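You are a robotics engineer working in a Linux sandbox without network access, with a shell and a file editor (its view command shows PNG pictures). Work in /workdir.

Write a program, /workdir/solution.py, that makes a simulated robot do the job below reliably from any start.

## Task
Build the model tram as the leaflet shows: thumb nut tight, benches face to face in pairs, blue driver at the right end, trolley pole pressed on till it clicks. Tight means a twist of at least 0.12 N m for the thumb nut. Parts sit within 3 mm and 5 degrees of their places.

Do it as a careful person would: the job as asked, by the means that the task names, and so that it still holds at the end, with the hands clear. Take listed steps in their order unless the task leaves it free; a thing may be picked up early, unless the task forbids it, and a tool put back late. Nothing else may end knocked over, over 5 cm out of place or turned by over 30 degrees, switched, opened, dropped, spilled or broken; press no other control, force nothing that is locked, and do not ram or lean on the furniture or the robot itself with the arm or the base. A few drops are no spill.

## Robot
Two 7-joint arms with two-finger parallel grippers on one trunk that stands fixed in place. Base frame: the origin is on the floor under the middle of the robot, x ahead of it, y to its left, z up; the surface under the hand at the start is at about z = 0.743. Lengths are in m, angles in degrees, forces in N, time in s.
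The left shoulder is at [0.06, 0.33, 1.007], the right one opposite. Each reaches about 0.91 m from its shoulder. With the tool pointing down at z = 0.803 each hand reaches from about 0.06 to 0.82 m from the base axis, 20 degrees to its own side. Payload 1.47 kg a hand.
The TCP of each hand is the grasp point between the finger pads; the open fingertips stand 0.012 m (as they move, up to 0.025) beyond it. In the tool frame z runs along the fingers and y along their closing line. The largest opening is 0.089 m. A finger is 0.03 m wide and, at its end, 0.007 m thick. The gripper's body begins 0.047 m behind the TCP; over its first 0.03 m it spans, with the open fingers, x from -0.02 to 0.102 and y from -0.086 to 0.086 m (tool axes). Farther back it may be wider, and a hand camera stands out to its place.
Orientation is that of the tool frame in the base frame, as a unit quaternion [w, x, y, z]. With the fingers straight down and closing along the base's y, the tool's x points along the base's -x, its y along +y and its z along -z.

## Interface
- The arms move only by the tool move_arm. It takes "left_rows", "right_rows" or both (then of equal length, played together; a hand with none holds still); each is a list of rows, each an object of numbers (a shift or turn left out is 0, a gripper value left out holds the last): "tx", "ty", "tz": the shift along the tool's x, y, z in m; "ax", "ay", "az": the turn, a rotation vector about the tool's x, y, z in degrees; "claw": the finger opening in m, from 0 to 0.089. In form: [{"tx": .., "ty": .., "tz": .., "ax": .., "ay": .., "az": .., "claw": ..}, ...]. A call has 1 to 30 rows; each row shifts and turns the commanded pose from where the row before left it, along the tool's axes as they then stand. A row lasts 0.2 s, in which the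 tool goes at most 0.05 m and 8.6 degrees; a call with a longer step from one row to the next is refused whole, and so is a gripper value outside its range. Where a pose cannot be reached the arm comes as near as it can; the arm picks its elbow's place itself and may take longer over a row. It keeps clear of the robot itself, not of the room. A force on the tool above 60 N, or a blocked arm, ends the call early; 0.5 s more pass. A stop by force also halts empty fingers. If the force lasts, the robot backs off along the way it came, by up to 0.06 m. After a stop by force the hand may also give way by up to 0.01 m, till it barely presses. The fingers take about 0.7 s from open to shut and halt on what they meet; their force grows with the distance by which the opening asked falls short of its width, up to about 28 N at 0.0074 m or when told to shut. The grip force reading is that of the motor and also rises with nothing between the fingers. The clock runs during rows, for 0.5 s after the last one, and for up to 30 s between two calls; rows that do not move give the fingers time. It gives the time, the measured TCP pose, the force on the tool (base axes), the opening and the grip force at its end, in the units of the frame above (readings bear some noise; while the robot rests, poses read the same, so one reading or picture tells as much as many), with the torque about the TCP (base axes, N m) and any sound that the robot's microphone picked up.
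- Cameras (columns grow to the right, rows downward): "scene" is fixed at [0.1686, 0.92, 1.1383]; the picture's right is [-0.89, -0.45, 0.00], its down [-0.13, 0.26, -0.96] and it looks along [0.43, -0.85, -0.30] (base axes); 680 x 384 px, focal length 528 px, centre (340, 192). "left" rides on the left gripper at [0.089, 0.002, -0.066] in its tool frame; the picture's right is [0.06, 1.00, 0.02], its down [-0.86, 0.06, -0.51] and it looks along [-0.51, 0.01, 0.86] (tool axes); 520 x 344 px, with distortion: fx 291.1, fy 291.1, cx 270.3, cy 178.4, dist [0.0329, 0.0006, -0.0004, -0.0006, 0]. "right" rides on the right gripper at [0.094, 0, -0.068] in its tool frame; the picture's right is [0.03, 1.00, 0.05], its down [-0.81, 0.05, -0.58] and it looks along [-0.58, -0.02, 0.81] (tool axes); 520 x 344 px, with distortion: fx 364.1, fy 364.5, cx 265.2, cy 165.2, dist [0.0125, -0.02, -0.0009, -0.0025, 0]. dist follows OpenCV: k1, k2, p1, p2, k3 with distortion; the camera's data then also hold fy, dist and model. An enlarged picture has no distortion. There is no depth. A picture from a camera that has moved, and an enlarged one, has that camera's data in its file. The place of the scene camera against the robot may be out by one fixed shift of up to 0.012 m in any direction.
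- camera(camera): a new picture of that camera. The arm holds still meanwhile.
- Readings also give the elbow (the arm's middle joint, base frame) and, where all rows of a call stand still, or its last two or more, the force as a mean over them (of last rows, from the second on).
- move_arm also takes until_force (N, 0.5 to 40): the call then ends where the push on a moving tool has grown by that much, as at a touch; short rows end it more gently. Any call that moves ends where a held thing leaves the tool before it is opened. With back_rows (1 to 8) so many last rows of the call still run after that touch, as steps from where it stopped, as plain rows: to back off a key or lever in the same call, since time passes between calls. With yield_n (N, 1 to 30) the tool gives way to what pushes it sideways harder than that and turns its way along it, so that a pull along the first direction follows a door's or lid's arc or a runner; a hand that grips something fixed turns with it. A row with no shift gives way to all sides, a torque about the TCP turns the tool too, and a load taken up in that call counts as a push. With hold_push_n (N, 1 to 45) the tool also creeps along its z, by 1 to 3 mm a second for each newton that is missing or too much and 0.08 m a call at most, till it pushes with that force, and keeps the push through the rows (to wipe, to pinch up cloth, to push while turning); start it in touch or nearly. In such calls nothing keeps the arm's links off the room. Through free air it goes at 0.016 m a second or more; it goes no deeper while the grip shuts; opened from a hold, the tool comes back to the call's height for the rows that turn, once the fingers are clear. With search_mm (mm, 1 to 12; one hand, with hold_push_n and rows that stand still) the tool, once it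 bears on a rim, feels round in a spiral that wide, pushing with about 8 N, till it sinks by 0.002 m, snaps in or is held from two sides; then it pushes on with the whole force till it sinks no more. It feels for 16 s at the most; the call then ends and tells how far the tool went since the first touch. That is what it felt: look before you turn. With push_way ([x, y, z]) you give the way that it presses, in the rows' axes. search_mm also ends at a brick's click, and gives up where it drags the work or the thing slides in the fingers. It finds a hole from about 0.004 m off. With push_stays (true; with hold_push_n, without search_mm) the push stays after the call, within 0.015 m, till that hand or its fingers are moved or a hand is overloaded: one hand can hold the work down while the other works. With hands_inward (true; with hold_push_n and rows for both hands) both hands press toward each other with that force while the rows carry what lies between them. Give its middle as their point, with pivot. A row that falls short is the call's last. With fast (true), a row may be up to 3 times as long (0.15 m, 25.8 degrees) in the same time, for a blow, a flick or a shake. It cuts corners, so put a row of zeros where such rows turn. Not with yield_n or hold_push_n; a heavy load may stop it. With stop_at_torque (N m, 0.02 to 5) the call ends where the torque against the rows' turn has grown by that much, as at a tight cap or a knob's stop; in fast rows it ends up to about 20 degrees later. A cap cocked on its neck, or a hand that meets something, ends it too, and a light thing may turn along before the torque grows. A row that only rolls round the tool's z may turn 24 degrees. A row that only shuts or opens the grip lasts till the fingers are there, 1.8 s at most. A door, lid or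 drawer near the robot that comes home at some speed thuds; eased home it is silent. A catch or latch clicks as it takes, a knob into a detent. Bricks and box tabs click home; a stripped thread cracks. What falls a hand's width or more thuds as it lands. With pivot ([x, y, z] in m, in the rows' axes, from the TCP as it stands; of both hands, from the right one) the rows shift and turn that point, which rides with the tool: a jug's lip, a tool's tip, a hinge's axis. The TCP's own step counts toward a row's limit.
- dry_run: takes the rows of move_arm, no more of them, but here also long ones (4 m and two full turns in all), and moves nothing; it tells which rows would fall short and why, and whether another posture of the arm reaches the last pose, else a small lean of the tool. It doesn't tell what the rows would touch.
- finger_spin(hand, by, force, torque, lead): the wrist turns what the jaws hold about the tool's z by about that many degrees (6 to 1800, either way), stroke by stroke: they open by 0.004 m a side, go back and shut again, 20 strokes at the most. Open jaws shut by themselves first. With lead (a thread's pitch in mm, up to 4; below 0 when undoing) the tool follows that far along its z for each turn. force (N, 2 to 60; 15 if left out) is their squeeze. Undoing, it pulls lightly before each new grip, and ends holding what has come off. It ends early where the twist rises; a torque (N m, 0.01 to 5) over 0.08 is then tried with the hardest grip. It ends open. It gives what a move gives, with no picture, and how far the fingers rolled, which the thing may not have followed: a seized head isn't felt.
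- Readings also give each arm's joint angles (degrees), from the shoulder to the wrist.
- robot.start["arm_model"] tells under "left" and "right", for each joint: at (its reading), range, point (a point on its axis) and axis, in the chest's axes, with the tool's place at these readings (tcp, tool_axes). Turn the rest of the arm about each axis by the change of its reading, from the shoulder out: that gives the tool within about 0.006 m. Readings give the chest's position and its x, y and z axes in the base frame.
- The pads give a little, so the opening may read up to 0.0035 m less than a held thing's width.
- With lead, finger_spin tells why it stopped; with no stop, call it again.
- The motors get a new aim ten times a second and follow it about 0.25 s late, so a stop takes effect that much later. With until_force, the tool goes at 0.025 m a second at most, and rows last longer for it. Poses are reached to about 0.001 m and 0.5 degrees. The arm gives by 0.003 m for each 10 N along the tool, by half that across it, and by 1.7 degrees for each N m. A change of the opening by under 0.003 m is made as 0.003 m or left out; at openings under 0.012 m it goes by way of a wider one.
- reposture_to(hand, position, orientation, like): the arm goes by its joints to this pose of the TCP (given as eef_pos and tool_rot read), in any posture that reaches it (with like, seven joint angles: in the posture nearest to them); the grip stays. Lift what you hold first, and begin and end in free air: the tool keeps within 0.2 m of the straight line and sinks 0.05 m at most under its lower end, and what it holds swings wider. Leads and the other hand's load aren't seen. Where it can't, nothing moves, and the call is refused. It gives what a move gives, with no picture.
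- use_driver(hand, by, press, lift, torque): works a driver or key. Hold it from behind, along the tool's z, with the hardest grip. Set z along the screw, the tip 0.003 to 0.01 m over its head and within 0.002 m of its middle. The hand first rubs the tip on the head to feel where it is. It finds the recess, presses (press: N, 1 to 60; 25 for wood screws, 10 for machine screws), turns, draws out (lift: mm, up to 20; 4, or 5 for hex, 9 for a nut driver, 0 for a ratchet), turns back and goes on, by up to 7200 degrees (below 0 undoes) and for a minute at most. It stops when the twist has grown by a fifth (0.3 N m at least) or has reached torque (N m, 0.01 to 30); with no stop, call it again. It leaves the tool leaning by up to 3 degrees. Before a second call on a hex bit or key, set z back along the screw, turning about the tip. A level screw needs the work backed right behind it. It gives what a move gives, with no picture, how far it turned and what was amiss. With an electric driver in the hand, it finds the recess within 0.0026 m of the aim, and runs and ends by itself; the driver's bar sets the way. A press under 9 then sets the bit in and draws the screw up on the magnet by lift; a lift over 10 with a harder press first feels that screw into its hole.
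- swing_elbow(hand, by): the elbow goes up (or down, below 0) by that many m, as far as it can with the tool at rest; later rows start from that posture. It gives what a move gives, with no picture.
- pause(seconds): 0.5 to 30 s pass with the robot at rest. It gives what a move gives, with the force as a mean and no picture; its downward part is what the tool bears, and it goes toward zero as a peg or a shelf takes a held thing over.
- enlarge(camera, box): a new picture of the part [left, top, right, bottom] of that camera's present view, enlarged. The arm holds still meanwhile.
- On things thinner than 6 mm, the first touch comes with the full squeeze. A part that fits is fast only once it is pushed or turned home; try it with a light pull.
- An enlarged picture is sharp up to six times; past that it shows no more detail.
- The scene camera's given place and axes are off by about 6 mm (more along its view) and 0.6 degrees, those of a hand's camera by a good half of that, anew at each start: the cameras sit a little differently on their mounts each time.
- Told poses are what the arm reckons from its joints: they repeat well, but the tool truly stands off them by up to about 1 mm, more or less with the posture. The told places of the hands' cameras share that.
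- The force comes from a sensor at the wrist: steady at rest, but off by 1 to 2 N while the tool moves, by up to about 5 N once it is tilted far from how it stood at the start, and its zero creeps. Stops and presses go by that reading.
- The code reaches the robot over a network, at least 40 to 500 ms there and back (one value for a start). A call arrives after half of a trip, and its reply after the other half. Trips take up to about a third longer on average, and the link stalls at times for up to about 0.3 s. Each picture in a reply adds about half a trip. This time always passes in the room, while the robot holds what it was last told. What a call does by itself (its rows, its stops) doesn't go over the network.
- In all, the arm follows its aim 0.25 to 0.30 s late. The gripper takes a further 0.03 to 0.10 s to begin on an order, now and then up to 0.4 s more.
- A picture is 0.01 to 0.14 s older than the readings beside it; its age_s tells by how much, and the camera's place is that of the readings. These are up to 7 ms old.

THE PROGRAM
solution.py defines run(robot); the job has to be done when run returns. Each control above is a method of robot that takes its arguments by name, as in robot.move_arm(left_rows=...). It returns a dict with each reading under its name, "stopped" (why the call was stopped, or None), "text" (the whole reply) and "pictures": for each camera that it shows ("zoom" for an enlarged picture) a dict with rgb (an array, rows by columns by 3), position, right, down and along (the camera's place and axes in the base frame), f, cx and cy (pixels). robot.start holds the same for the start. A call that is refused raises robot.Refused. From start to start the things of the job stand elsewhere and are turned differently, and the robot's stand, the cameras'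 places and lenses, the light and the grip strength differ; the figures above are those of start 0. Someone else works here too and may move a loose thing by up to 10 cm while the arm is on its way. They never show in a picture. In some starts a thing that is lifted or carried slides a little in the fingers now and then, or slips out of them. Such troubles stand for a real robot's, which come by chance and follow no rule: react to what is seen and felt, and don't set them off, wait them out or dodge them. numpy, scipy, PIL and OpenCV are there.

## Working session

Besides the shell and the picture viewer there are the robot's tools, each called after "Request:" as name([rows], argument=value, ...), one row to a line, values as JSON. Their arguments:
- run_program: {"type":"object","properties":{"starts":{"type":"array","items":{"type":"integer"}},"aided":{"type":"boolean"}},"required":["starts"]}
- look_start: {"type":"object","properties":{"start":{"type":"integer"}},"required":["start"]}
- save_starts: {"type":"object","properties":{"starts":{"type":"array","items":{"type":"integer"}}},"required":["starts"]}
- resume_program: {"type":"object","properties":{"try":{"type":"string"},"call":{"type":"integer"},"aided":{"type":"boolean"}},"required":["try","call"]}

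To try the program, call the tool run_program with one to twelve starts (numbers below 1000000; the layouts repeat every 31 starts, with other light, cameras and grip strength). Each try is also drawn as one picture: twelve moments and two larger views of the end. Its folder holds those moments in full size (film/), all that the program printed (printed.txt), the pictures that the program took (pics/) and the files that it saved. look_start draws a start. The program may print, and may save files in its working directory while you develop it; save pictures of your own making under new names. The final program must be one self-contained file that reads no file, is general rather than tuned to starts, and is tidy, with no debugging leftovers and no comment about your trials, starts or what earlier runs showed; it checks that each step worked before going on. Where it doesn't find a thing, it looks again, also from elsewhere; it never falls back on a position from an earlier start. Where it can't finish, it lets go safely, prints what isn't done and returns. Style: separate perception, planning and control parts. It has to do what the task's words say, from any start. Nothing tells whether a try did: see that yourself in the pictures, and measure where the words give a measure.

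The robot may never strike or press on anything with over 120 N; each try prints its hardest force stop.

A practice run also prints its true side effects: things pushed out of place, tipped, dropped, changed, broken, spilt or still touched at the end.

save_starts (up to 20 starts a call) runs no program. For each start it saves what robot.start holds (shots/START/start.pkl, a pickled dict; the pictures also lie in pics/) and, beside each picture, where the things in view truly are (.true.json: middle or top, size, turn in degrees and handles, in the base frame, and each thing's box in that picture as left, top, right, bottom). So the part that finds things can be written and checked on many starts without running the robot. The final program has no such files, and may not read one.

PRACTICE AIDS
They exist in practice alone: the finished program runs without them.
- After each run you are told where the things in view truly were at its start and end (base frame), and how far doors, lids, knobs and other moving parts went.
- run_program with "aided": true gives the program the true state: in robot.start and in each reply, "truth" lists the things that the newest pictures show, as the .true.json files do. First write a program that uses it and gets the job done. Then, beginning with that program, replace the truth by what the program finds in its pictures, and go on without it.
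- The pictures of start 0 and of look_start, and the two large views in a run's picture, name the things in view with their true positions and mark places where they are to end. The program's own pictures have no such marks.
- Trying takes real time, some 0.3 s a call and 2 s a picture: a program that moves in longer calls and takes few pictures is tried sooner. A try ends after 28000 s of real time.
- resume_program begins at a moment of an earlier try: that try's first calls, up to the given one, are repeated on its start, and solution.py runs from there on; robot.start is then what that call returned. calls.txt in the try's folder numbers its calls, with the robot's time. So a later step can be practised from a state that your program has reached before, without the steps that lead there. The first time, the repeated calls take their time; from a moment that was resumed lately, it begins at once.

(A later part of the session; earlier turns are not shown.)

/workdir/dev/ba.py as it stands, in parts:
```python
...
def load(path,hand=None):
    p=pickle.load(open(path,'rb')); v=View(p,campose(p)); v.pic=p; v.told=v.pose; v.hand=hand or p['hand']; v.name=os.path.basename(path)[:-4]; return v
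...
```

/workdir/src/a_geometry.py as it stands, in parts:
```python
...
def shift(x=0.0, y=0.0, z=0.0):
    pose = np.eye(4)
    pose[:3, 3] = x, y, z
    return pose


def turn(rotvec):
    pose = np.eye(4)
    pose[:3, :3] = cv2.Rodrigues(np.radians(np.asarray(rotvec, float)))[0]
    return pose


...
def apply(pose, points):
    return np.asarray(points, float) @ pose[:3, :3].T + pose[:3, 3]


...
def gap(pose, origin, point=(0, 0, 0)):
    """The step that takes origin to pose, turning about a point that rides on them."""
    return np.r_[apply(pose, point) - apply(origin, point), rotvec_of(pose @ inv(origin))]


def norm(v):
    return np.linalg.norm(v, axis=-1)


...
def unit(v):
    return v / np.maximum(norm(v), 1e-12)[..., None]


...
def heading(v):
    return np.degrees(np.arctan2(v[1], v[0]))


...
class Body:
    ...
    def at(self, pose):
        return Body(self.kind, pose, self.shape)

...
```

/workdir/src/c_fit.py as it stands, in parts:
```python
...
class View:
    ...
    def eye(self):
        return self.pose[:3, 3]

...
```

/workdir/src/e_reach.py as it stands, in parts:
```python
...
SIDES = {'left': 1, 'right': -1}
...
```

```bash
cd /workdir; cat src/a_geometry.py src/c_fit.py; cat dev/rv.py; python3 -c "
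import pickle,glob
s=pickle.load(open('shots/0/start.pkl','rb'))
print(s['arm_model'])
print([k for k in s])
"
```

```text
"""Builds the model tram of the leaflet with two arms and their hand cameras.

Lengths are in mm and angles in degrees; poses are 4 x 4 matrices in the base frame.
The parts: geometry, the kit's shapes, perception, planning, control, and the job itself.
"""
import contextlib
import functools
import itertools
import re
from dataclasses import dataclass

import cv2
import numpy as np
from numpy.linalg import inv
from scipy.ndimage import maximum_filter1d
from scipy.optimize import least_squares
from scipy.spatial import ConvexHull
from scipy.spatial.transform import Rotation


# ======================================================================================
# Geometry
# ======================================================================================

X, Y, Z = np.eye(3)


def shift(x=0.0, y=0.0, z=0.0):
    pose = np.eye(4)
    pose[:3, 3] = x, y, z
    return pose


def turn(rotvec):
    pose = np.eye(4)
    pose[:3, :3] = cv2.Rodrigues(np.radians(np.asarray(rotvec, float)))[0]
    return pose


def rotvec_of(pose):
    return Rotation.from_matrix(pose[:3, :3]).as_rotvec(degrees=True)


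def apply(pose, points):
    return np.asarray(points, float) @ pose[:3, :3].T + pose[:3, 3]


def apply_each(poses, points):
    return points @ np.swapaxes(poses[..., :3, :3], -1, -2) + poses[..., None, :3, 3]


def nudge(pose, step, about=None):
    """The pose shifted by step[:3] and turned by step[3:] (outer axes) about a point."""
    about = pose[:3, 3] if about is None else about
    return shift(*(about + step[:3])) @ turn(step[3:]) @ shift(*-about) @ pose


def gap(pose, origin, point=(0, 0, 0)):
    """The step that takes origin to pose, turning about a point that rides on them."""
    return np.r_[apply(pose, point) - apply(origin, point), rotvec_of(pose @ inv(origin))]


def norm(v):
    return np.linalg.norm(v, axis=-1)


def dot(a, b):
    return (a * b).sum(-1, keepdims=True)


def unit(v):
    return v / np.maximum(norm(v), 1e-12)[..., None]


def wrap(angle):
    return (angle + 180.0) % 360.0 - 180.0


def heading(v):
    return np.degrees(np.arctan2(v[1], v[0]))


def angle_between(a, b):
    return np.degrees(np.arccos(np.clip(unit(a) @ unit(b), -1, 1)))


def swing(a, b):
    """The rotation vector that turns direction a into direction b."""
    axis = np.cross(a, b)
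    if norm(axis) < 1e-9:
        axis = np.cross(a, X if abs(a[0]) < 0.9 else Y)
    return unit(axis) * angle_between(a, b)


class Solid:
    """A convex piece of a shape; without a paint it is cut out of the other pieces of its group."""

    def __init__(self, points, paint, group=0):
        self.points, self.paint, self.group = np.asarray(points, float), paint, group

    def moved(self, pose, group=0):
        return Solid(apply(pose, self.points), self.paint, group)

    def skin(self, spacing):
        """Points spread over the surface."""
        points = []
        for corners in self.points[ConvexHull(self.points).simplices]:
            count = int(1.5 * norm(corners - np.roll(corners, 1, 0)).max() / spacing) + 1
            i, j = np.triu_indices(count + 1)
            points.append(np.c_[i, j - i, count - j] @ corners / count)
        points = np.vstack([self.points, *points])
        return points[np.unique(np.rint(points / spacing), axis=0, return_index=True)[1]]

    def faces_and_edges(self):
        hull = ConvexHull(self.points)
        same = np.abs(hull.equations[:, None] - hull.equations[None]).max(2) < 1e-6
        kept, face = np.unique(same.argmax(1), return_inverse=True)
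        edges = [(*np.delete(corners, k), face[i], face[j])
                 for i, (corners, others) in enumerate(zip(hull.simplices, hull.neighbors))
                 for k, j in enumerate(others) if face[i] < face[j]]
        return hull.equations[kept], np.array(edges)


def span(extent):
    return (-extent / 2, extent / 2) if np.isscalar(extent) else extent


def block(xs, ys, zs, paint=None, at=(0, 0)):
    """A box; each extent is a (from, to) pair or a centred size."""
    return Solid(np.array(list(itertools.product(span(xs), span(ys), span(zs)))) + (*at, 0), paint)


def lathe(profile, paint=None, at=(0, 0), sides=16):
    """A round piece about z from (diameter, z) pairs."""
    a = np.arange(sides) * 2 * np.pi / sides
    ring = np.c_[np.cos(a), np.sin(a), 0 * a] * np.pi / sides / np.sin(np.pi / sides) / 2
    return Solid(np.vstack([ring * d + (*at, z) for d, z in profile]), paint)


def rod(diameter, zs, paint=None, at=(0, 0), sides=16):
    return lathe([(diameter, z) for z in span(zs)], paint, at, sides)


class Shape:
    """A rigid thing made of convex pieces: it can be hit by rays and knows its edges."""

    def __init__(self, solids):
        self.solids = solids = sorted(solids, key=lambda s: s.paint is None)
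        self.paints = np.array([PAINT[s.paint] for s in solids if s.paint])
        self.groups = np.array([s.group for s in solids])
        planes, edges = zip(*[s.faces_and_edges() for s in solids])
        self.first = np.cumsum([0] + [len(p) for p in planes])
        offsets = np.cumsum([0] + [len(s.points) for s in solids])
        self.planes = np.vstack(planes)
        self.vertices = np.vstack([s.points for s in solids])
        self.edges = np.vstack([e + (v, v, f, f) for e, v, f in zip(edges, offsets, self.first)])
        self.hollow = self.edges[:, 2] >= self.first[len(self.paints)]
        self.smooth = (self.planes[self.edges[:, 2], :3] * self.planes[self.edges[:, 3], :3]).sum(1) > 0.85
        points = self.vertices[:offsets[len(self.paints)]]
        self.hull = points[ConvexHull(points).vertices]
        self.low, self.high = points.min(0), points.max(0)
        self.middle = (self.low + self.high) / 2
        self.radius = norm(self.hull - self.middle).max()

    def skin(self):
        return np.vstack([solid.skin(np.clip(self.radius / 10, 3, 25)) for solid in self.solids if solid.paint])

    def cast(self, eye, rays):
        """Distance, surface normal and paint where unit rays from one eye first hit."""
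        depth, normal, paint = np.full(len(rays), np.inf), np.zeros((len(rays), 3)), np.zeros(len(rays), int)
        slabs = (np.array([self.low, self.high])[:, None] - eye) / (rays + 1e-12)
        near = np.flatnonzero(np.maximum(slabs.min(0).max(1), 0) < slabs.max(0).min(1))
        if not len(near):
            return depth, normal, paint
        slope = (self.planes[:, :3] @ rays[near].T + 1e-12).astype(np.float32)
        reach = -(self.planes @ np.r_[eye, 1]).astype(np.float32)[:, None] / slope
        entry, leave = np.where(slope < 0, reach, -np.inf), np.where(slope > 0, reach, np.inf)
        ranges = list(zip(self.first, self.first[1:]))
        t_in = np.array([entry[a:b].max(0) for a, b in ranges])
        t_out = np.array([leave[a:b].min(0) for a, b in ranges])
        count = len(self.paints)
        t = t_in[:count]
        for cut in range(count, len(ranges)):
            akin = self.groups[:count, None] == self.groups[cut]
            t = np.where(akin & (t > t_in[cut] - 0.01) & (t < t_out[cut]), t_out[cut], t)
        t = np.where((t < t_out[:count] - 0.01) & (t > 0), t, np.inf)
        best = t.min(0)
        hit = np.isfinite(best)
        plane = (reach[:, hit] == best[hit]).argmax(0)
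        depth[near], paint[near] = best, self.paints[t.argmin(0)]
        normal[near[hit]] = self.planes[plane, :3] * -np.sign(slope[plane, np.flatnonzero(hit)])[:, None]
        return depth, normal, paint

    def outline(self, eye):
        """The edges that may show from an eye, as pairs of vertex numbers."""
        facing = (self.planes @ np.r_[eye, 1] > 0)[self.edges[:, 2:]]
        sharp = ~self.smooth & (facing.any(1) | self.hollow)
        return self.edges[sharp | (~self.hollow & (facing[:, 0] != facing[:, 1])), :2]

    def distance(self, points):
        """A lower bound of each point's distance from the pieces, below zero inside."""
        count = len(self.paints)
        planes = self.planes[:self.first[count]]
        height = planes[:, :3] @ points.T + planes[:, 3:]
        return np.min([height[a:b].max(0) for a, b in zip(self.first[:count], self.first[1:])], 0)


class Assembly(Shape):
    """The shape of several bodies that move as one."""

    def __init__(self, members):
        super().__init__([solid.moved(body.pose, k) for k, body in enumerate(members) for solid in body.shape.solids])
        self.members = members


class Body:
    """A shape at a pose."""

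    def __init__(self, kind, pose, shape=None):
        self.kind, self.pose, self.shape = kind, pose, shape or SHAPES[kind]
        self.examined = False

    def at(self, pose):
        return Body(self.kind, pose, self.shape)

    def members(self):
        if isinstance(self.shape, Assembly):
            return [member.at(self.pose @ member.pose) for member in self.shape.members]
        return [self]

    def is_same(self, other):
        return self.kind == other.kind and norm(self.middle - other.middle) < 11

    @property
    def middle(self):
        return apply(self.pose, self.shape.middle)

    @property
    def hull(self):
        return apply(self.pose, self.shape.hull)

    def surroundings(self, margin):
        return (self.hull[:, None] + margin * np.vstack([np.eye(3), -np.eye(3)])).reshape(-1, 3)


def cast(bodies, eye, rays):
    """Distance, normal, paint and body number (-1 for none) of each ray's first hit."""
    depth, normal = np.full(len(rays), 1e5), np.tile(Z, (len(rays), 1))
    paint, owner = np.full(len(rays), PAINT['table']), np.full(len(rays), -1)
    for number, body in enumerate(bodies):
        rotation = body.pose[:3, :3]
        d, n, p = body.shape.cast(apply(inv(body.pose), eye), rays @ rotation)
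        first = d < depth
        depth[first], normal[first], paint[first], owner[first] = d[first], n[first] @ rotation.T, p[first], number
    return depth, normal, paint, owner


# ======================================================================================
# Perception: fitting known shapes to the edges in pictures
# ======================================================================================

def tint(rgb):
    """Two colour ratios that shading leaves alone and a colour cast only shifts."""
    r, g, b = np.moveaxis(np.log(np.asarray(rgb, np.float32) + 10), -1, 0)
    return np.stack([r - g, (r + g) / 2 - b], -1)


def lightness(rgb):
    return np.log(np.asarray(rgb, np.float32).mean(-1) + 10)


TINTS, LIGHTNESSES = tint(list(COLOURS.values())), lightness(list(COLOURS.values()))

# How far a fit may shift a body along and turn it about three axes.
ANY_POSE = np.array([20, 20, 20, 30, 30, 30.0])
AT_ANY_LEVEL = np.array([20, 20, 10, 0.01, 0.01, 30])
RESTING = np.array([20, 20, 0.15, 0.01, 0.01, 30])
LYING = np.array([20, 20, 1, 4, 4, 30.0])
SEATED = np.array([1, 1, 0.4, 0.01, 0.01, 1])
NUDGED = np.array([5, 5, 0.4, 0.01, 0.01, 2])
LET_GO = np.array([2, 2, 0.7, 2, 2, 4])
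UNMOVED = np.array([0.5, 0.5, 0.15, 0.01, 0.01, 0.15])
IN_FINGERS = np.array([1.5, 0.4, 0.2, 0.2, 0.6, 0.3])
HANDED_OVER = np.array([2, 0.4, 2, 1, 1.5, 1.5])
SLIDING = np.array([10, 0.5, 10, 0.5, 15, 0.5])


def table_colour(image):
    """The colour of the greenest wide area in a picture."""
    smooth = cv2.blur(image, (9, 9))
    r, g, b = np.moveaxis(np.log(smooth + 4), -1, 0)
    greenness = np.minimum(g - r, g - b)
    return np.median(smooth[greenness > np.percentile(greenness, 95) - 0.08], 0)


class View:
    """A picture without distortion, its camera's pose, the fingers in it, and the table's colour."""

    def __init__(self, picture, pose, fingers=(), green=None):
        self.rgb, self.pose, self.fingers = picture['rgb'], pose, list(fingers)
        self.f, self.centre = picture['f'], np.array([picture['cx'], picture['cy']]) - 0.5
        self.size = np.array(self.rgb.shape[1::-1])
        self.soft = cv2.GaussianBlur(self.rgb.astype(np.float32), (0, 0), 0.7)
        self.green = table_colour(self.soft) if green is None else green

    @property
    def eye(self):
        return self.pose[:3, 3]

    def project(self, points):
        local = apply(inv(self.pose), points)
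        return local[..., :2] / np.maximum(local[..., 2:], 1) * self.f + self.centre

    def rays(self, pixels):
        flat = (np.asarray(pixels) - self.centre) / self.f
        return unit(np.concatenate([flat, np.ones_like(flat[..., :1])], -1) @ self.pose[:3, :3].T)

    def on_level(self, pixels, z):
        rays = self.rays(pixels)
        return self.eye + rays * (z - self.eye[2]) / np.minimum(rays[..., 2:], -1e-3)

    def shows(self, pixels, margin=0):
        return ((pixels >= margin) & (pixels <= self.size - 1 - margin)).all(-1)

    def sample(self, pixels, image=None):
        pixels = np.asarray(pixels, np.float32)
        return cv2.remap(self.soft if image is None else image, pixels[..., 0], pixels[..., 1],
                         cv2.INTER_LINEAR, borderMode=cv2.BORDER_REPLICATE)

    def pixel_size(self, point):
        return (point - self.eye) @ self.pose[:3, 2] / self.f


class Trace:
    """Points on a body's visible edges, and the picture's edges found across each of them."""

    def __init__(self, view, body, others, reach, count=500):
        self.view, self.pixel = view, max(view.pixel_size(body.middle), 0.02)
        self._pick_points(body, count)
        self._keep_visible(body, others)
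        self.reach = int(np.clip(reach / self.pixel, 4, 70))
        if len(self.points):
            self._find_edges()

    def _keep(self, good):
        for name in ('points', 'pixels', 'across', 'source'):
            setattr(self, name, getattr(self, name)[good])

    def _pick_points(self, body, count):
        view, shape = self.view, body.shape
        edges = shape.outline(apply(inv(body.pose), view.eye))
        ends = view.project(apply(body.pose, shape.vertices[edges]))
        length = np.minimum(norm(ends[:, 1] - ends[:, 0]), 1500)
        total = np.cumsum(length)
        marks = np.arange(1, total[-1], np.clip(total[-1] / (3 * count), 2, 12))
        edge = np.searchsorted(total, marks)
        share = (1 - (total[edge] - marks) / length[edge])[:, None]
        self.source = np.c_[edges[edge], share]
        self.points = shape.vertices[edges[edge, 0]] * (1 - share) + shape.vertices[edges[edge, 1]] * share
        self.pixels = view.project(apply(body.pose, self.points))
        self.across = unit(ends[edge, 1] - ends[edge, 0])[:, ::-1] * (1, -1)
        self._keep(view.shows(self.pixels, 3))

    def _keep_visible(self, body, others):
        view, count = self.view, len(self.points)
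        aside = self.across * np.clip(0.25 / self.pixel, 1, 2.5)
        rays = view.rays(np.vstack([self.pixels - aside, self.pixels + aside]))
        depth, normal, paint, owner = (a.reshape(2, count, *a.shape[1:])
                                       for a in cast([body, *others, *view.fingers], view.eye, rays))
        behind = depth - norm(apply(body.pose, self.points) - view.eye)
        slack = 1.2 + 2 * self.pixel
        seen = ((np.abs(behind) < slack) & (owner == 0)).any(0) & ((behind > -slack) | (owner == 0)).all(0)
        seen &= behind.max(0) > -slack / 2
        painted = paint[0] != paint[1]
        good = seen & (painted | ((normal[0] * normal[1]).sum(1) < 0.8) | (np.ptp(depth, axis=0) > 4))
        self.contrast = (TINTS[paint[1]] - TINTS[paint[0]])[good]
        self.weight = np.where(painted, 1.0, 0.5)[good]
        self._keep(good)

    def _find_edges(self):
        steps = np.arange(-self.reach - 2, self.reach + 3)
        line = self.pixels[:, None] + steps[:, None] * self.across[:, None]
        along = (self.across[:, ::-1] * (1, -1))[:, None]
        colour = np.mean([self.view.sample(line + k * along) for k in (-2, -1, 0, 1, 2)], 0)
        rise = norm(colour[:, 2:] - colour[:, :-2])
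        before, here, after = rise[:, :-2], rise[:, 1:-1], rise[:, 2:]
        hue, light = tint(colour), lightness(colour)
        miss = norm(hue[:, 4:] - hue[:, :-4] - 0.85 * self.contrast[:, None])
        leeway = 0.2 + 0.35 * norm(self.contrast)[:, None] + 0.4 * np.abs(light[:, 4:] - light[:, :-4])
        agrees = np.exp(-0.5 * (miss / leeway) ** 2)
        clear = (here / (3 + 0.06 * colour[:, 2:-2].mean(2))) ** 2
        score = clear / (1 + clear) * (0.1 + 0.9 * agrees) * ((here > before) & (here >= after))
        place = steps[2:-2] + np.clip((after - before) / np.maximum(4 * here - 2 * before - 2 * after, 1e-6), -.5, .5)
        best = np.argsort(-score, 1)[:, :6]
        self.score, self.offset = np.take_along_axis(score, best, 1), np.take_along_axis(place, best, 1)

    def travel(self, pose):
        """How many pixels each point has moved across its edge with the body at a pose."""
        return ((self.view.project(apply(pose, self.points)) - self.pixels) * self.across).sum(1)

    def slopes(self, pose, about):
        """Each point's travel for a unit step of the body, in each of its six freedoms."""
        points = apply(pose, self.points)
        local = apply(inv(self.view.pose), points)
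        pull = np.c_[self.across, -(self.across * local[:, :2]).sum(1) / local[:, 2]] * (self.view.f / local[:, 2:])
        pull = pull @ self.view.pose[:3, :3].T
        return np.c_[pull, np.radians(np.cross(points - about, pull))]

    def match(self, pose, blur):
        """For each point, the way to the edges near it and how much they count."""
        way = self.offset - self.travel(pose)[:, None]
        near = self.score * np.exp(-0.5 * (way / blur) ** 2)
        total = near.sum(1)
        sharp = near ** 2
        return (sharp * way).sum(1) / (sharp.sum(1) + 1e-12), self.weight * total / (total + 0.25)

    def support(self, pose):
        way = self.offset - self.travel(pose)[:, None]
        blur = max(1.2, 0.25 / self.pixel)
        return (np.minimum(1, self.score * 1.6) * np.exp(-0.5 * (way / blur) ** 2)).max(1)


class Fit:
    """A body's pose as fitted to views; quality is the share of its edges that were found."""

    def __init__(self, body, views, others=(), freedom=RESTING, reach=4.0, axes=np.eye(3)):
        self.body, self.views, self.others = body.at(body.pose), views, others
        self.start, self.axes = body.pose, np.kron(np.eye(2), axes)
        self.freedom = np.asarray(freedom, float)
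        self.stiffness = self.axes @ np.diag(self.freedom ** -2) @ self.axes.T
        self.quality, self.count, self.knowledge = 0.0, 0, self.stiffness
        while self._trace(reach):
            if reach > 1.0:
                self._sweep(reach)
            self._settle(reach)
            if reach <= 1.0:
                self._judge()
                break
            reach = max(1.0, reach / 3)

    @property
    def pose(self):
        return self.body.pose

    def _trace(self, reach):
        traces = [Trace(view, self.body, self.others, 1.3 * reach) for view in self.views]
        self.traces = [t for t in traces if len(t.points) >= 12]
        return bool(self.traces)

    def _sweep(self, reach):
        """Tries many small steps at once and takes the one that lays most edges on edges."""
        limit = np.minimum(2 * self.freedom, np.repeat([reach, min(15, np.degrees(reach / self.body.shape.radius))], 3))
        slopes = [t.slopes(self.pose, self.body.middle) @ self.axes for t in self.traces]
        draws = np.random.default_rng(0).uniform(-1, 1, (1200, 6)) * limit
        draws[0] = 0
        best = np.zeros(6)
        for scale in (1, 0.3):
            steps = np.clip(best + draws * scale, -limit, limit)
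            total = np.zeros(len(steps))
            for t, slope in zip(self.traces, slopes):
                some = np.arange(0, len(slope), 1 + len(slope) // 300)
                blur = max(1.0, 0.2 * scale * reach / t.pixel)
                grid = np.arange(-t.reach - 1, t.reach + 2)
                field = (t.score[some, :, None] * np.exp(-0.5 * ((t.offset[some, :, None] - grid) / blur) ** 2)).max(1)
                field[:, [0, -1]] = 0
                cell = np.clip(np.rint(slope[some] @ steps.T).astype(int) + t.reach + 1, 0, len(grid) - 1)
                total += t.weight[some] @ np.take_along_axis(field, cell, 1) / t.weight[some].sum()
            best = steps[np.argmax(total - 0.004 * ((steps / limit) ** 2).sum(1))]
        self.body.pose = nudge(self.pose, self.axes @ best, self.body.middle)

    def _settle(self, reach):
        for share in (0.3, 0.25, 0.2, 0.15, 0.15, 0.12, 0.12, 0.12):
            middle = self.body.middle
            matrix = self.stiffness.copy()
            pull = -self.stiffness @ gap(self.pose, self.start, self.body.shape.middle)
            for t in self.traces:
                way, weight = t.match(self.pose, max(1.0, share * min(reach, 3) / t.pixel, 0.2 / t.pixel))
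                slope = t.slopes(self.pose, middle)
                weight = weight * min(1, 60 / len(way)) / max(0.7, 0.12 / t.pixel) ** 2
                matrix += slope.T @ (slope * weight[:, None])
                pull += slope.T @ (way * weight)
            self.body.pose = nudge(self.pose, np.linalg.solve(matrix, pull), middle)
            self.knowledge = matrix

    def _judge(self):
        found = sum(t.weight @ t.support(self.pose) for t in self.traces)
        self.quality = found / sum(t.weight.sum() for t in self.traces)
        self.count = sum(len(t.points) for t in self.traces)


def calibrate(fits):
    """The correction to a camera's told place, and the true pose of the flat thing that it saw in fits."""
    middle = fits[0].body.shape.middle
    rough = shift(*fits[0].pose[:3, 3]) @ turn(Z * heading(fits[0].pose[:3, 0]))
    arm_error = np.diag(np.repeat([0.3, 0.08], 3) ** 2)
    weights = [np.linalg.inv(np.linalg.cholesky(np.linalg.inv(fit.knowledge) + arm_error)) for fit in fits]

    def unpack(p):
        return shift(*p[:3]) @ turn(p[3:6]), nudge(rough, np.r_[p[6:9], 0, 0, p[9]])

    def misses(p):
        correction, pose = unpack(p)
        seeming = [fit.views[0].pose @ inv(correction) @ inv(fit.views[0].pose) @ pose for fit in fits]
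        return np.concatenate([p[:3] / 4, p[3:6] / 0.6,
                               *[w @ gap(s, fit.pose, middle) for w, s, fit in zip(weights, seeming, fits)]])

    plain = least_squares(misses, np.zeros(10)).x
    return unpack(least_squares(misses, plain, loss='soft_l1', f_scale=2).x)
# run views: from rv import *; R=Run('016'); v=R.view(246); v.world, v.arm
from lib import *
def _unpack(p):
    if not p: return None
    b=Body(p[0],p[1].copy(),p[2] and Shape([Solid(*s) for s in p[2]])); b.examined=p[3]; return b
def world_of(st):
    t=Table(0); w=World(t); w.loose=[_unpack(p) for p in st['loose']]; w.model={k:_unpack(p) for k,p in st['model'].items()}; w.reserved=[_unpack(p) for p in st['reserved']]
    t.level,t.frame,t.low,t.high,l=st['table']; t.leaflet=_unpack(l); return w
class Run:
    def __init__(s,name):
        s.dir=sorted(glob.glob(f'/workdir/runs/{name}') or glob.glob(f'/workdir/runs/{name}*'))[0]; s.meta={d['n']:d for d in pickle.load(open(s.dir+'/views.pkl','rb'))}; s.states=pickle.load(open(s.dir+'/states.pkl','rb'))
        fs=sorted(glob.glob(s.dir+'/pics/*zoom.png'),key=lambda f:int(os.path.basename(f).split('_')[0])); s.files=dict(zip(s.meta,fs[len(fs)-len(s.meta):]))
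        if abs(len(fs)-len(s.meta))>1: print('pictures',len(fs),'views',len(s.meta))
    def view(s,n):
        d=dict(s.meta[n]); d['rgb']=cv2.imdecode(d['png'],1) if 'png' in d else cv2.imread(s.files[n])[...,::-1].copy()
        v=View(d,d['pose'],fingers_at(d['tool'],d['opening']),d['green']); v.n=n; v.tag=d['tag']; v.side=d['side']; v.tool=d['tool']; v.opening=d['opening']; v.world=world_of(d['state']); v.truth=d['truth']; v.arm=d['state']['arms'][v.side]
        l=_unpack(v.arm['load']); v.held=l and l.at(v.tool@l.pose); return v
if __name__=='__main__':
    R=Run(sys.argv[1]); ims=[]; ns=[]
    for a in sys.argv[2:]:
        if '-' in a: lo,hi=map(int,a.split('-')); ns+=[n for n in R.meta if lo<=n<=hi]
        else: ns.append(int(a))
    for n in ns:
        v=R.view(n); im=overlay(v,[] if os.environ.get('RAW') else [b for b in v.world.bodies()+[v.held] if b and b.kind!='leaflet'],scale=1,text=f'{n} {v.tag} {v.side}')
        k=float(os.environ.get('K',1)); ims.append(cv2.resize(im,None,fx=k,fy=k,interpolation=cv2.INTER_AREA))
    sheet(ims,min(len(ims),int(3/k)))
{'left': {'at': [50.71, -17.8, -12.71, 114.3, -3.92, 83.12, -141.01], 'range': [[-175.0, 175.0], [-116.0, 118.0], [-175.0, 175.0], [-3.0, 181.0], [-175.0, 175.0], [-95.0, 178.0], [-175.0, 175.0]], 'point': [[0.06, 0.33, 0.0], [0.06, 0.33, 0.0], [0.0033, 0.3993, 0.279], [0.0431, 0.3689, 0.2946], [0.3176, 0.1529, 0.3303], [0.3176, 0.1529, 0.3303], [0.3767, 0.105, 0.2332]], 'axis': [[0.0, 0.0, -1.0], [0.774, 0.6332, 0.0], [0.1936, -0.2366, -0.9521], [0.6224, 0.7798, -0.0673], [-0.7709, 0.6256, 0.1201], [0.6302, 0.7764, 0.0007], [-0.0002, -0.0008, 1.0]], 'slides': [False, False, False, False, False, False, False], 'tcp': [0.3767, 0.1052, 0.0834], 'tool_axes': [[-1.0, 0.0012, -0.0002], [0.0012, 1.0, 0.0008],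 [0.0002, 0.0008, -1.0]]}, 'right': {'at': [64.81, -28.98, -38.08, 127.33, -17.87, 76.86, -145.41], 'range': [[-175.0, 175.0], [-116.0, 118.0], [-175.0, 175.0], [-3.0, 181.0], [-175.0, 175.0], [-95.0, 178.0], [-175.0, 175.0]], 'point': [[0.06, -0.33, 0.0], [0.06, -0.33, 0.0], [-0.0004, -0.4585, 0.2563], [0.0443, -0.4395, 0.2763], [0.3462, -0.2603, 0.2703], [0.3462, -0.2603, 0.2703], [0.4088, -0.2172, 0.1733]], 'axis': [[0.0, 0.0, 1.0], [-0.9049, 0.4257, 0.0], [-0.2062, -0.4384, 0.8748], [-0.4826, 0.8233, 0.2988], [0.8019, 0.5526, -0.2273], [-0.5674, 0.8234, 0.0], [0.0001, 0.0, -1.0]], 'slides': [False, False, False, False, False, False, False], 'tcp': [0.4088, -0.2172, 0.0235], 'tool_axes': [[-1.0, 0.0003, -0.0001], [0.0003, 1.0, 0.0], [0.0001, 0.0, -1.0]]}}
['stopped', 'text', 'time_s', 'left_eef_pos', 'left_tool_rot', 'left_ft_force', 'left_ft_torque', 'left_opening', 'left_grip_force', 'left_joint angles', 'left_elbow', 'right_eef_pos', 'right_tool_rot', 'right_ft_force', 'right_ft_torque', 'right_opening', 'right_grip_force', 'right_joint angles', 'right_elbow', 'chest position', 'chest axes', 'pictures', 'arm_model']
```

```bash
cd /workdir; cat dev/e3.py; cat runs/035_start4/log.txt | cut -c1-200 | head -50; nproc; free -g
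```

```text
def experiment(job):
    arm=job.rig.arms['right']; old=arm.play
    def show(): log(arm.pose[:3,3].round(),round(heading(arm.pose[:,0])),'elbow',arm.elbow.round(),np.round(_L['last']['right_joint angles']).astype(int))
    def play(rows,**o):
        for k in range(0,len(rows),5): old(rows[k:k+5],**o); show()
        return True
    arm.play=play; oe=arm.raise_elbow
    def re_(): n=_L['n']; oe(); _L['n']>n and (log('raised'),show())
    arm.raise_elbow=re_
    for a in job.eyes._tour('right',Eyes.STATIONS[1:]): log('station')
    job.rig.park(arm)
[98 153s] [ 526. -100. 1125.] -95 elbow [  60. -123. 1221.] [-76 -46  76  90  28  84  96]
[99 155s] raised
[99 155s] [ 527. -101. 1125.] -95 elbow [ 105. -273. 1296.] [-92  -6 125  91 -18  80 128]
[101 157s] [ 520. -124. 1123.] -71 elbow [ 103. -322. 1301.] [-89   4 124  98 -22  78 107]
[102 159s] [ 511. -165. 1120.] -31 elbow [ 103. -406. 1292.] [-90  21 126 107 -30  75  72]
[103 160s] [ 502. -206. 1118.] 8 elbow [ 108. -486. 1256.] [-88  38 126 113 -38  76  36]
[104 162s] [ 494. -247. 1115.] 48 elbow [ 113. -552. 1198.] [-87  56 127 117 -45  80  -1]
[105 164s] [ 485. -289. 1112.] 89 elbow [ 114. -595. 1130.] [-87  72 129 119 -50  85 -40]
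[106 165s]    < move_arm the right forearm leant on something, up to 44 N | hardest press of base, trunk or arm so far: 44 N
[106 165s] [ 480. -290. 1113.] 97 elbow [ 115. -599. 1121.] [-87  74 129 119 -50  87 -48]
[106 165s] station
[107 166s] raised
[107 166s] [ 481. -289. 1109.] 97 elbow [ 114. -599. 1123.] [-87  73 129 120 -50  86 -48]
[109 168s]    < move_arm the right upper arm leant on something, up to 28 N | hardest press of base, trunk or arm so far: 65 N | stops so far: 2 | stopped in row 4 (right hand): the arm was blocked (f
[109 168s] [ 482. -285. 1106.] 97 elbow [ 117. -595. 1130.] [-87  72 128 120 -50  86 -48]
[110 169s] [ 482. -284. 1105.] 97 elbow [ 116. -595. 1130.] [-87  72 128 120 -50  86 -48]
[110 169s] station
[111 171s] raised
[111 171s] [ 482. -284. 1106.] 97 elbow [  -6. -364. 1295.] [-164   24  164  123   15   65  -99]
[113 173s] [ 461. -331. 1074.] 74 elbow [ -14. -379. 1291.] [-160   26  156  127    6   66  -77]
[114 174s] [ 429. -410. 1022.] 36 elbow [ -21. -405. 1284.] [-154   29  143  131   -9   68  -40]
[115 176s] [ 395. -488.  970.] 0 elbow [ -20. -416. 1280.] [-152   29  133  135  -23   68   -5]
[116 177s] [ 395. -487.  970.] 0 elbow [ -20. -416. 1280.] [-152   29  134  135  -23   68   -5]
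[116 177s] END real 15 cpu 1
2
               total        used        free      shared  buff/cache   available
Mem:               3           0           3           0           0           3
Swap:              0           0           0
```

```bash
cd /workdir; cat dev/truth.py | head -30; python3 - <<'E'
import json,glob
for f in sorted(glob.glob('shots/4/pics/*.true.json')):
    d=json.load(open(f)); 
    print(f, type(d))
    for t in (d if isinstance(d,list) else d.get('things',[]))[:20]: print('  ',{k:v for k,v in t.items() if k not in('box',)})
    break
E
grep -h TABLE runs/03*/log.txt runs/02*/log.txt | cut -c1-150 | awk 'NR%2==0' | head -20; cat dev/t10.py
```

```text
import json
def truth(s):
    th={}
    for c in ['scene','left','right']:
        for t in json.load(open(f'/workdir/shots/{s}/pics/000_{c}.true.json'))['things']:
            th[(t['name'],tuple(t['centre']))]=t
    return list(th.values())
shots/4/pics/000_left.true.json <class 'dict'>
   {'name': 'cobbled plinth', 'centre': [0.609, -0.002, 0.772], 'size': [0.26, 0.11, 0.064], 'yaw': 78.0, 'tilt': 0, 'foot_top_z': [0.74, 0.804]}
   {'name': 'wheelset', 'centre': [0.758, 0.323, 0.751], 'size': [0.022, 0.052, 0.022], 'yaw': 158.0, 'tilt': 0, 'foot_top_z': [0.74, 0.762]}
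   {'name': 'wheelset', 'centre': [0.481, -0.238, 0.751], 'size': [0.022, 0.052, 0.022], 'yaw': 98.0, 'tilt': 0, 'foot_top_z': [0.74, 0.762]}
   {'name': 'tram truck', 'centre': [0.428, 0.285, 0.753], 'size': [0.108, 0.05, 0.026], 'yaw': -99.0, 'tilt': 0, 'foot_top_z': [0.74, 0.766]}
   {'name': 'tram floor', 'centre': [0.41, 0.018, 0.744], 'size': [0.22, 0.058, 0.008], 'yaw': -90.0, 'tilt': 0, 'foot_top_z': [0.74, 0.748]}
   {'name': 'tram bench', 'centre': [0.371, -0.391, 0.754], 'size': [0.016, 0.024, 0.029], 'yaw': -167.0, 'tilt': 0, 'foot_top_z': [0.74, 0.769]}
   {'name': 'tram bench', 'centre': [0.486, -0.074, 0.754], 'size': [0.016, 0.024, 0.029], 'yaw': -1.0, 'tilt': 0, 'foot_top_z': [0.74, 0.769]}
   {'name': 'tram bench', 'centre': [0.614, -0.362, 0.754], 'size': [0.016, 0.024, 0.029], 'yaw': -112.0, 'tilt': 0, 'foot_top_z': [0.74, 0.769]}
   {'name': 'tram bench', 'centre': [0.478, -0.412, 0.754], 'size': [0.016, 0.024, 0.029], 'yaw': 168.0, 'tilt': 0, 'foot_top_z': [0.74, 0.769]}
   {'name': 'driver figure', 'centre': [0.436, -0.196, 0.76], 'size': [0.012, 0.012, 0.039], 'yaw': 121.0, 'tilt': 0, 'foot_top_z': [0.74, 0.779]}
   {'name': 'passenger figure', 'centre': [0.554, 0.479, 0.76], 'size': [0.012, 0.012, 0.039], 'yaw': 165.0, 'tilt': 0, 'foot_top_z': [0.74, 0.779]}
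   {'name': 'tram side', 'centre': [0.531, 0.309, 0.772], 'size': [0.132, 0.01, 0.056], 'yaw': -97.0, 'tilt': 0, 'foot_top_z': [0.744, 0.8]}
   {'name': 'tram side', 'centre': [0.575, 0.304, 0.772], 'size': [0.132, 0.01, 0.056], 'yaw': 83.0, 'tilt': 0, 'foot_top_z': [0.744, 0.8]}
   {'name': 'tram cab', 'centre': [0.524, -0.315, 0.768], 'size': [0.022, 0.048, 0.056], 'yaw': 173.0, 'tilt': 0, 'foot_top_z': [0.74, 0.796]}
   {'name': 'tram cab', 'centre': [0.681, -0.192, 0.768], 'size': [0.022, 0.048, 0.056], 'yaw': 55.0, 'tilt': 0, 'foot_top_z': [0.74, 0.796]}
   {'name': 'tram roof', 'centre': [0.666, 0.43, 0.755], 'size': [0.224, 0.056, 0.031], 'yaw': -69.0, 'tilt': 0, 'foot_top_z': [0.74, 0.771]}
[67 113s] TABLE 7.0 [354.66  43.55] [   0.   -592.54] [758.14 712.21] [868.44  56.97 859.29]
[68 107s] TABLE -4.0 [339.01 -23.71] [   0.   -597.01] [761.71 709.35] [906.46 -31.83 867.41]
[63 105s] TABLE 4.0 [366.06  25.6 ] [   0.   -500.94] [743.93 796.52] [907.49 261.94 870.5 ]
[26 48s] TABLE -5.0 [379.97 -33.24] [   0.  -647.1] [766.32 671.86] [942.17 -29.59 870.5 ]
[26 52s] TABLE 7.0 [359.62  44.16] [   0.   -585.14] [735.4  700.54] [881.76 254.55 870.5 ]
[25 44s] TABLE 4.5 [346.86  27.3 ] [   0.   -684.66] [758.   615.81] [937.18   4.11 870.5 ]
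# planner over all layouts (truth only: no nut, pole, fixtures)
from t5 import *
def fake_world(s):
    B=true_bodies(s); z=[b for b in B if b.kind=='floor'][0].pose[2,3]
    T=Table(z); T.frame=shift(min(b.hull[:,0].min() for b in B)-30); T.low=np.array([0,min(-640,min(b.hull[:,1].min() for b in B)-70)]); T.high=np.array([760,max(640,max(b.hull[:,1].max() for b in B)+70)])
    for b in B: b.pose[2,3]=z-b.shape.low[2]+(4 if b.kind=='side' else 0)
    W=World(T); W.loose=B; S=W.of_kind('side'); P=S[0].pose.copy(); P[:3,3]=(S[0].pose[:3,3]+S[1].pose[:3,3])/2-4*Z; B.append(Body('rack',P))
    return W
if __name__=='__main__':
  for s in map(int,sys.argv[1:]):
    t=time.time(); W=fake_world(s); pl=W.of_kind('plinth')[0]; out=[]
    places,costs=work_places(W,pl); k=costs.argmin()
    out.append(f'plinth {pl.middle[:2].round()} c{costs[0]:.1f}')
    if k:
        way=[b for b in W.loose if b is not pl and in_the_way(b,places[k:k+1])[0]]
        out.append(f'-> {places[k][:2,3]} c{costs[k]:.1f} clear {[b.kind for b in way]}')
        W.reserved=[Body('stray',places[k],Shape([block(300,150,(0,5),'wood')]))]
        for b in way:
            P=Planner(W,b); m=P.moves(b,*P.spots(b,ups(b.kind,False)))
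            if m: b.pose=m[0].goal
            else: out.append('CANNOT CLEAR')
        m=Planner(W,pl).moves(pl,places[k:k+1],np.zeros(1)); out.append(f'move {m[0].cost:.1f}' if m else 'NO MOVE'); pl.pose=places[k]; W.reserved=[]
    W.loose.remove(pl); W.model['plinth']=pl
    for seat in SEATS:
        txt=''
        for it in range(3):
            ps=[p for b in W.of_kind(seat.kind) for p in Planner(W,b).direct(b,seat)] or [p for b in W.of_kind(seat.kind) for p in itertools.islice(Planner(W,b).plans(b,seat),1)]
            if not ps:
                if W.of_kind(seat.kind): txt+='NONE'
                break
            p=min(ps,key=lambda p:p.cost); txt+=p.side[0].upper()+f'{p.cost:.0f}'
            if p.to_seat or p.onward: W.loose.remove(p.body); txt+='H' if p.onward else ''; break
            txt+=f'(lean{angle_between((p.body.pose@p.grip)[:3,2],-Z):.0f})>'; p.body.pose=p.goal
        if '>' in txt or 'NONE' in txt or 'H' in txt: out.append(seat.kind+':'+txt)
        W.model[seat.name]=Body(seat.kind,W.place_of(seat))
    print(s,f'{time.time()-t:.0f}s',' '.join(out),flush=True)
```

```bash
cd /workdir/dev; cat lib.py | head -30; cat > ik.py <<'E'
from lib import *
M=pickle.load(open('/workdir/shots/0/start.pkl','rb'))['arm_model']
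class Kin:
    def __init__(s,side):
        m=M[side]; s.at=np.array(m['at']); s.p=np.array(m['point'])*1000+(0,0,1007); s.a=unit(np.array(m['axis'])); s.side=side
        s.T=shift(*np.array(m['tcp'])*1000+(0,0,1007)); s.T[:3,:3]=np.array(m['tool_axes']).T; s.range=np.array(m['range'])
    def fk(s,q):
        G=np.eye(4); P=[];A=[]
        for k in range(7):
            P.append(apply(G,s.p[k])); A.append(G[:3,:3]@s.a[k]); G=G@shift(*s.p[k])@turn(s.a[k]*(q[k]-s.at[k]))@shift(*-s.p[k])
        return G@s.T,np.array(P),np.array(A)
    def ik(s,q,goal,n=12):
        q=np.array(q,float)
        for _ in range(n):
            T,P,A=s.fk(q); e=gap(goal,T); e=np.r_[e[:3]/1000,np.radians(e[3:])]
            J=np.r_[np.cross(A,(T[:3,3]-P)/1000).T,A.T]
            q=np.clip(q+np.degrees(J.T@np.linalg.solve(J@J.T+1e-5*np.eye(6),e*min(1,0.05/max(norm(e),1e-9)))),*s.range.T)
        return q
    def swivel(s,q):
        T,P,A=s.fk(q); way=unit(P[4]-P[0]); el=P[3]-P[0]; h=unit(np.cross(Z,way)); return heading((el@np.cross(way,h),el@h))*SIDES[s.side]
if __name__=='__main__':
    K=Kin('right'); qs=[[-92,-6,125,91,-18,80,128],[-89,4,124,98,-22,78,107],[-90,21,126,107,-30,75,72],[-88,38,126,113,-38,76,36],[-87,56,127,117,-45,80,-1],[-87,72,129,119,-50,85,-40]]
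    for q in (qs[0],[-76,-46,76,90,28,84,96],[28,-3,0,91,0,80,121]):
        print()
        for g in qs:
            T=K.fk(g)[0]; q=K.ik(q,T,60); print(q.round(),K.fk(q)[1][3].round(),round(K.swivel(q)),T[:3,3].round())
E
python3 ik.py
```

```text
import sys, pickle, glob, time, os
np_files=os.environ.get('SRC')
def _load(files):
    for f in files: exec(compile(open(f).read(),f,'exec'),globals())
if os.path.exists('/workdir/src/b_kit.py') and not os.environ.get('M0'): _load(sorted(glob.glob('/workdir/src/*.py')))
else: _load(['/workdir/src/a_geometry.py','/workdir/dev/models0.py','/workdir/src/c_fit.py'])
np.set_printoptions(precision=2,suppress=True,linewidth=200)
def campose(pic):
    P=np.eye(4); U,_,Vt=np.linalg.svd(np.array([pic['right'],pic['down'],pic['along']]).T); P[:3,:3]=U@Vt; P[:3,3]=np.array(pic['position'])*1000; return P
def overlay(view,bodies,others=(),scale=2,text=''):
    im=(255*(view.rgb[...,::-1]/255.)**.6).astype('u1'); im=cv2.resize(im,None,fx=scale,fy=scale,interpolation=cv2.INTER_CUBIC)
    for b in bodies:
        fing=view.fingers; view.fingers=[f for f in fing if f is not b]
        t=Trace(view,b,[o for o in [*bodies,*others] if o is not b],1.3); view.fingers=fing
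        if not len(t.points): continue
        s=t.support(b.pose)
        for p,q in zip(t.pixels,s):
            x,y=np.rint((p+.5)*scale-.5).astype(int); im[y:y+1+(scale>1),x:x+1+(scale>1)]=(0,255,0) if q>.5 else (255,0,255)
    cv2.putText(im,text,(3,12),0,0.45,(0,255,255),1)
    return im
def sheet(ims,cols,name='a'):
    H=max(i.shape[0] for i in ims); W=max(i.shape[1] for i in ims)
    ims=[np.pad(i,((0,H-i.shape[0]),(0,W-i.shape[1]),(0,0))) for i in ims]
    while len(ims)%cols: ims.append(ims[0]*0)
    cv2.imwrite('/workdir/dev/v/'+name+'.png',np.vstack([np.hstack(ims[i:i+cols]) for i in range(0,len(ims),cols)]))
def load_views(path):
    out=[]
    for d in pickle.load(open(path,'rb')):
        d['rgb']=cv2.imdecode(d['png'],1); v=View(d,d['pose'],fingers_at(d['tool'],d['opening'])); v.tag=d['tag']; v.side=v.hand=d['side']; v.told=d['pose']; v.tool=d['tool']; out.append(v)
    return out

[-92.  -6. 125.  91. -18.  80. 128.] [ 105. -271. 1295.] -6 [ 527.  -98. 1126.]
[-91.   4. 126.  98. -22.  78. 107.] [ 103. -319. 1301.] 4 [ 516. -121. 1119.]
[-89.  21. 126. 107. -30.  75.  72.] [ 104. -408. 1291.] 24 [ 511. -166. 1119.]
[-87.  39. 126. 113. -39.  76.  36.] [ 110. -486. 1255.] 46 [ 502. -203. 1117.]
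[-87.  56. 127. 117. -45.  80.  -1.] [ 115. -553. 1196.] 69 [ 492. -244. 1116.]
[-87.  72. 129. 119. -50.  85. -40.] [ 117. -596. 1127.] 90 [ 485. -286. 1115.]

[-76. -46.  76.  90.  28.  84.  96.] [  59. -121. 1219.] -61 [ 527.  -98. 1126.]
[-68. -39.  73.  98.  25.  79.  74.] [  43. -153. 1245.] -50 [ 516. -121. 1119.]
[-52. -28.  60. 108.  20.  71.  35.] [  25. -210. 1277.] -34 [ 511. -166. 1119.]
[-38. -25.  43. 115.  22.  68. -10.] [  11. -246. 1288.] -25 [ 502. -203. 1117.]
[-29. -25.  27. 119.  27.  68. -56.] [   2. -271. 1293.] -16 [ 492. -244. 1116.]
[ -22.  -24.   13.  121.   31.   70. -103.] [  -1. -292. 1296.] -8 [ 485. -286. 1115.]

[ 32.   4.   5.  91. -23.  82. 132.] [ 118. -289. 1296.] 0 [ 527.  -98. 1126.]
[ 30.  -2.   3.  98. -18.  77. 104.] [  94. -307. 1302.] 0 [ 516. -121. 1119.]
[ 29. -11.  -4. 108. -11.  69.  58.] [  58. -336. 1305.] 1 [ 511. -166. 1119.]
[ 33. -18. -14. 115.  -5.  65.  11.] [  32. -363. 1302.] 6 [ 502. -203. 1117.]
[ 39. -25. -26. 120.  -1.  63. -34.] [  13. -398. 1293.] 16 [ 492. -244. 1116.]
[ 47. -33. -40. 123.  -2.  63. -77.] [   0. -444. 1275.] 30 [ 485. -286. 1115.]
```

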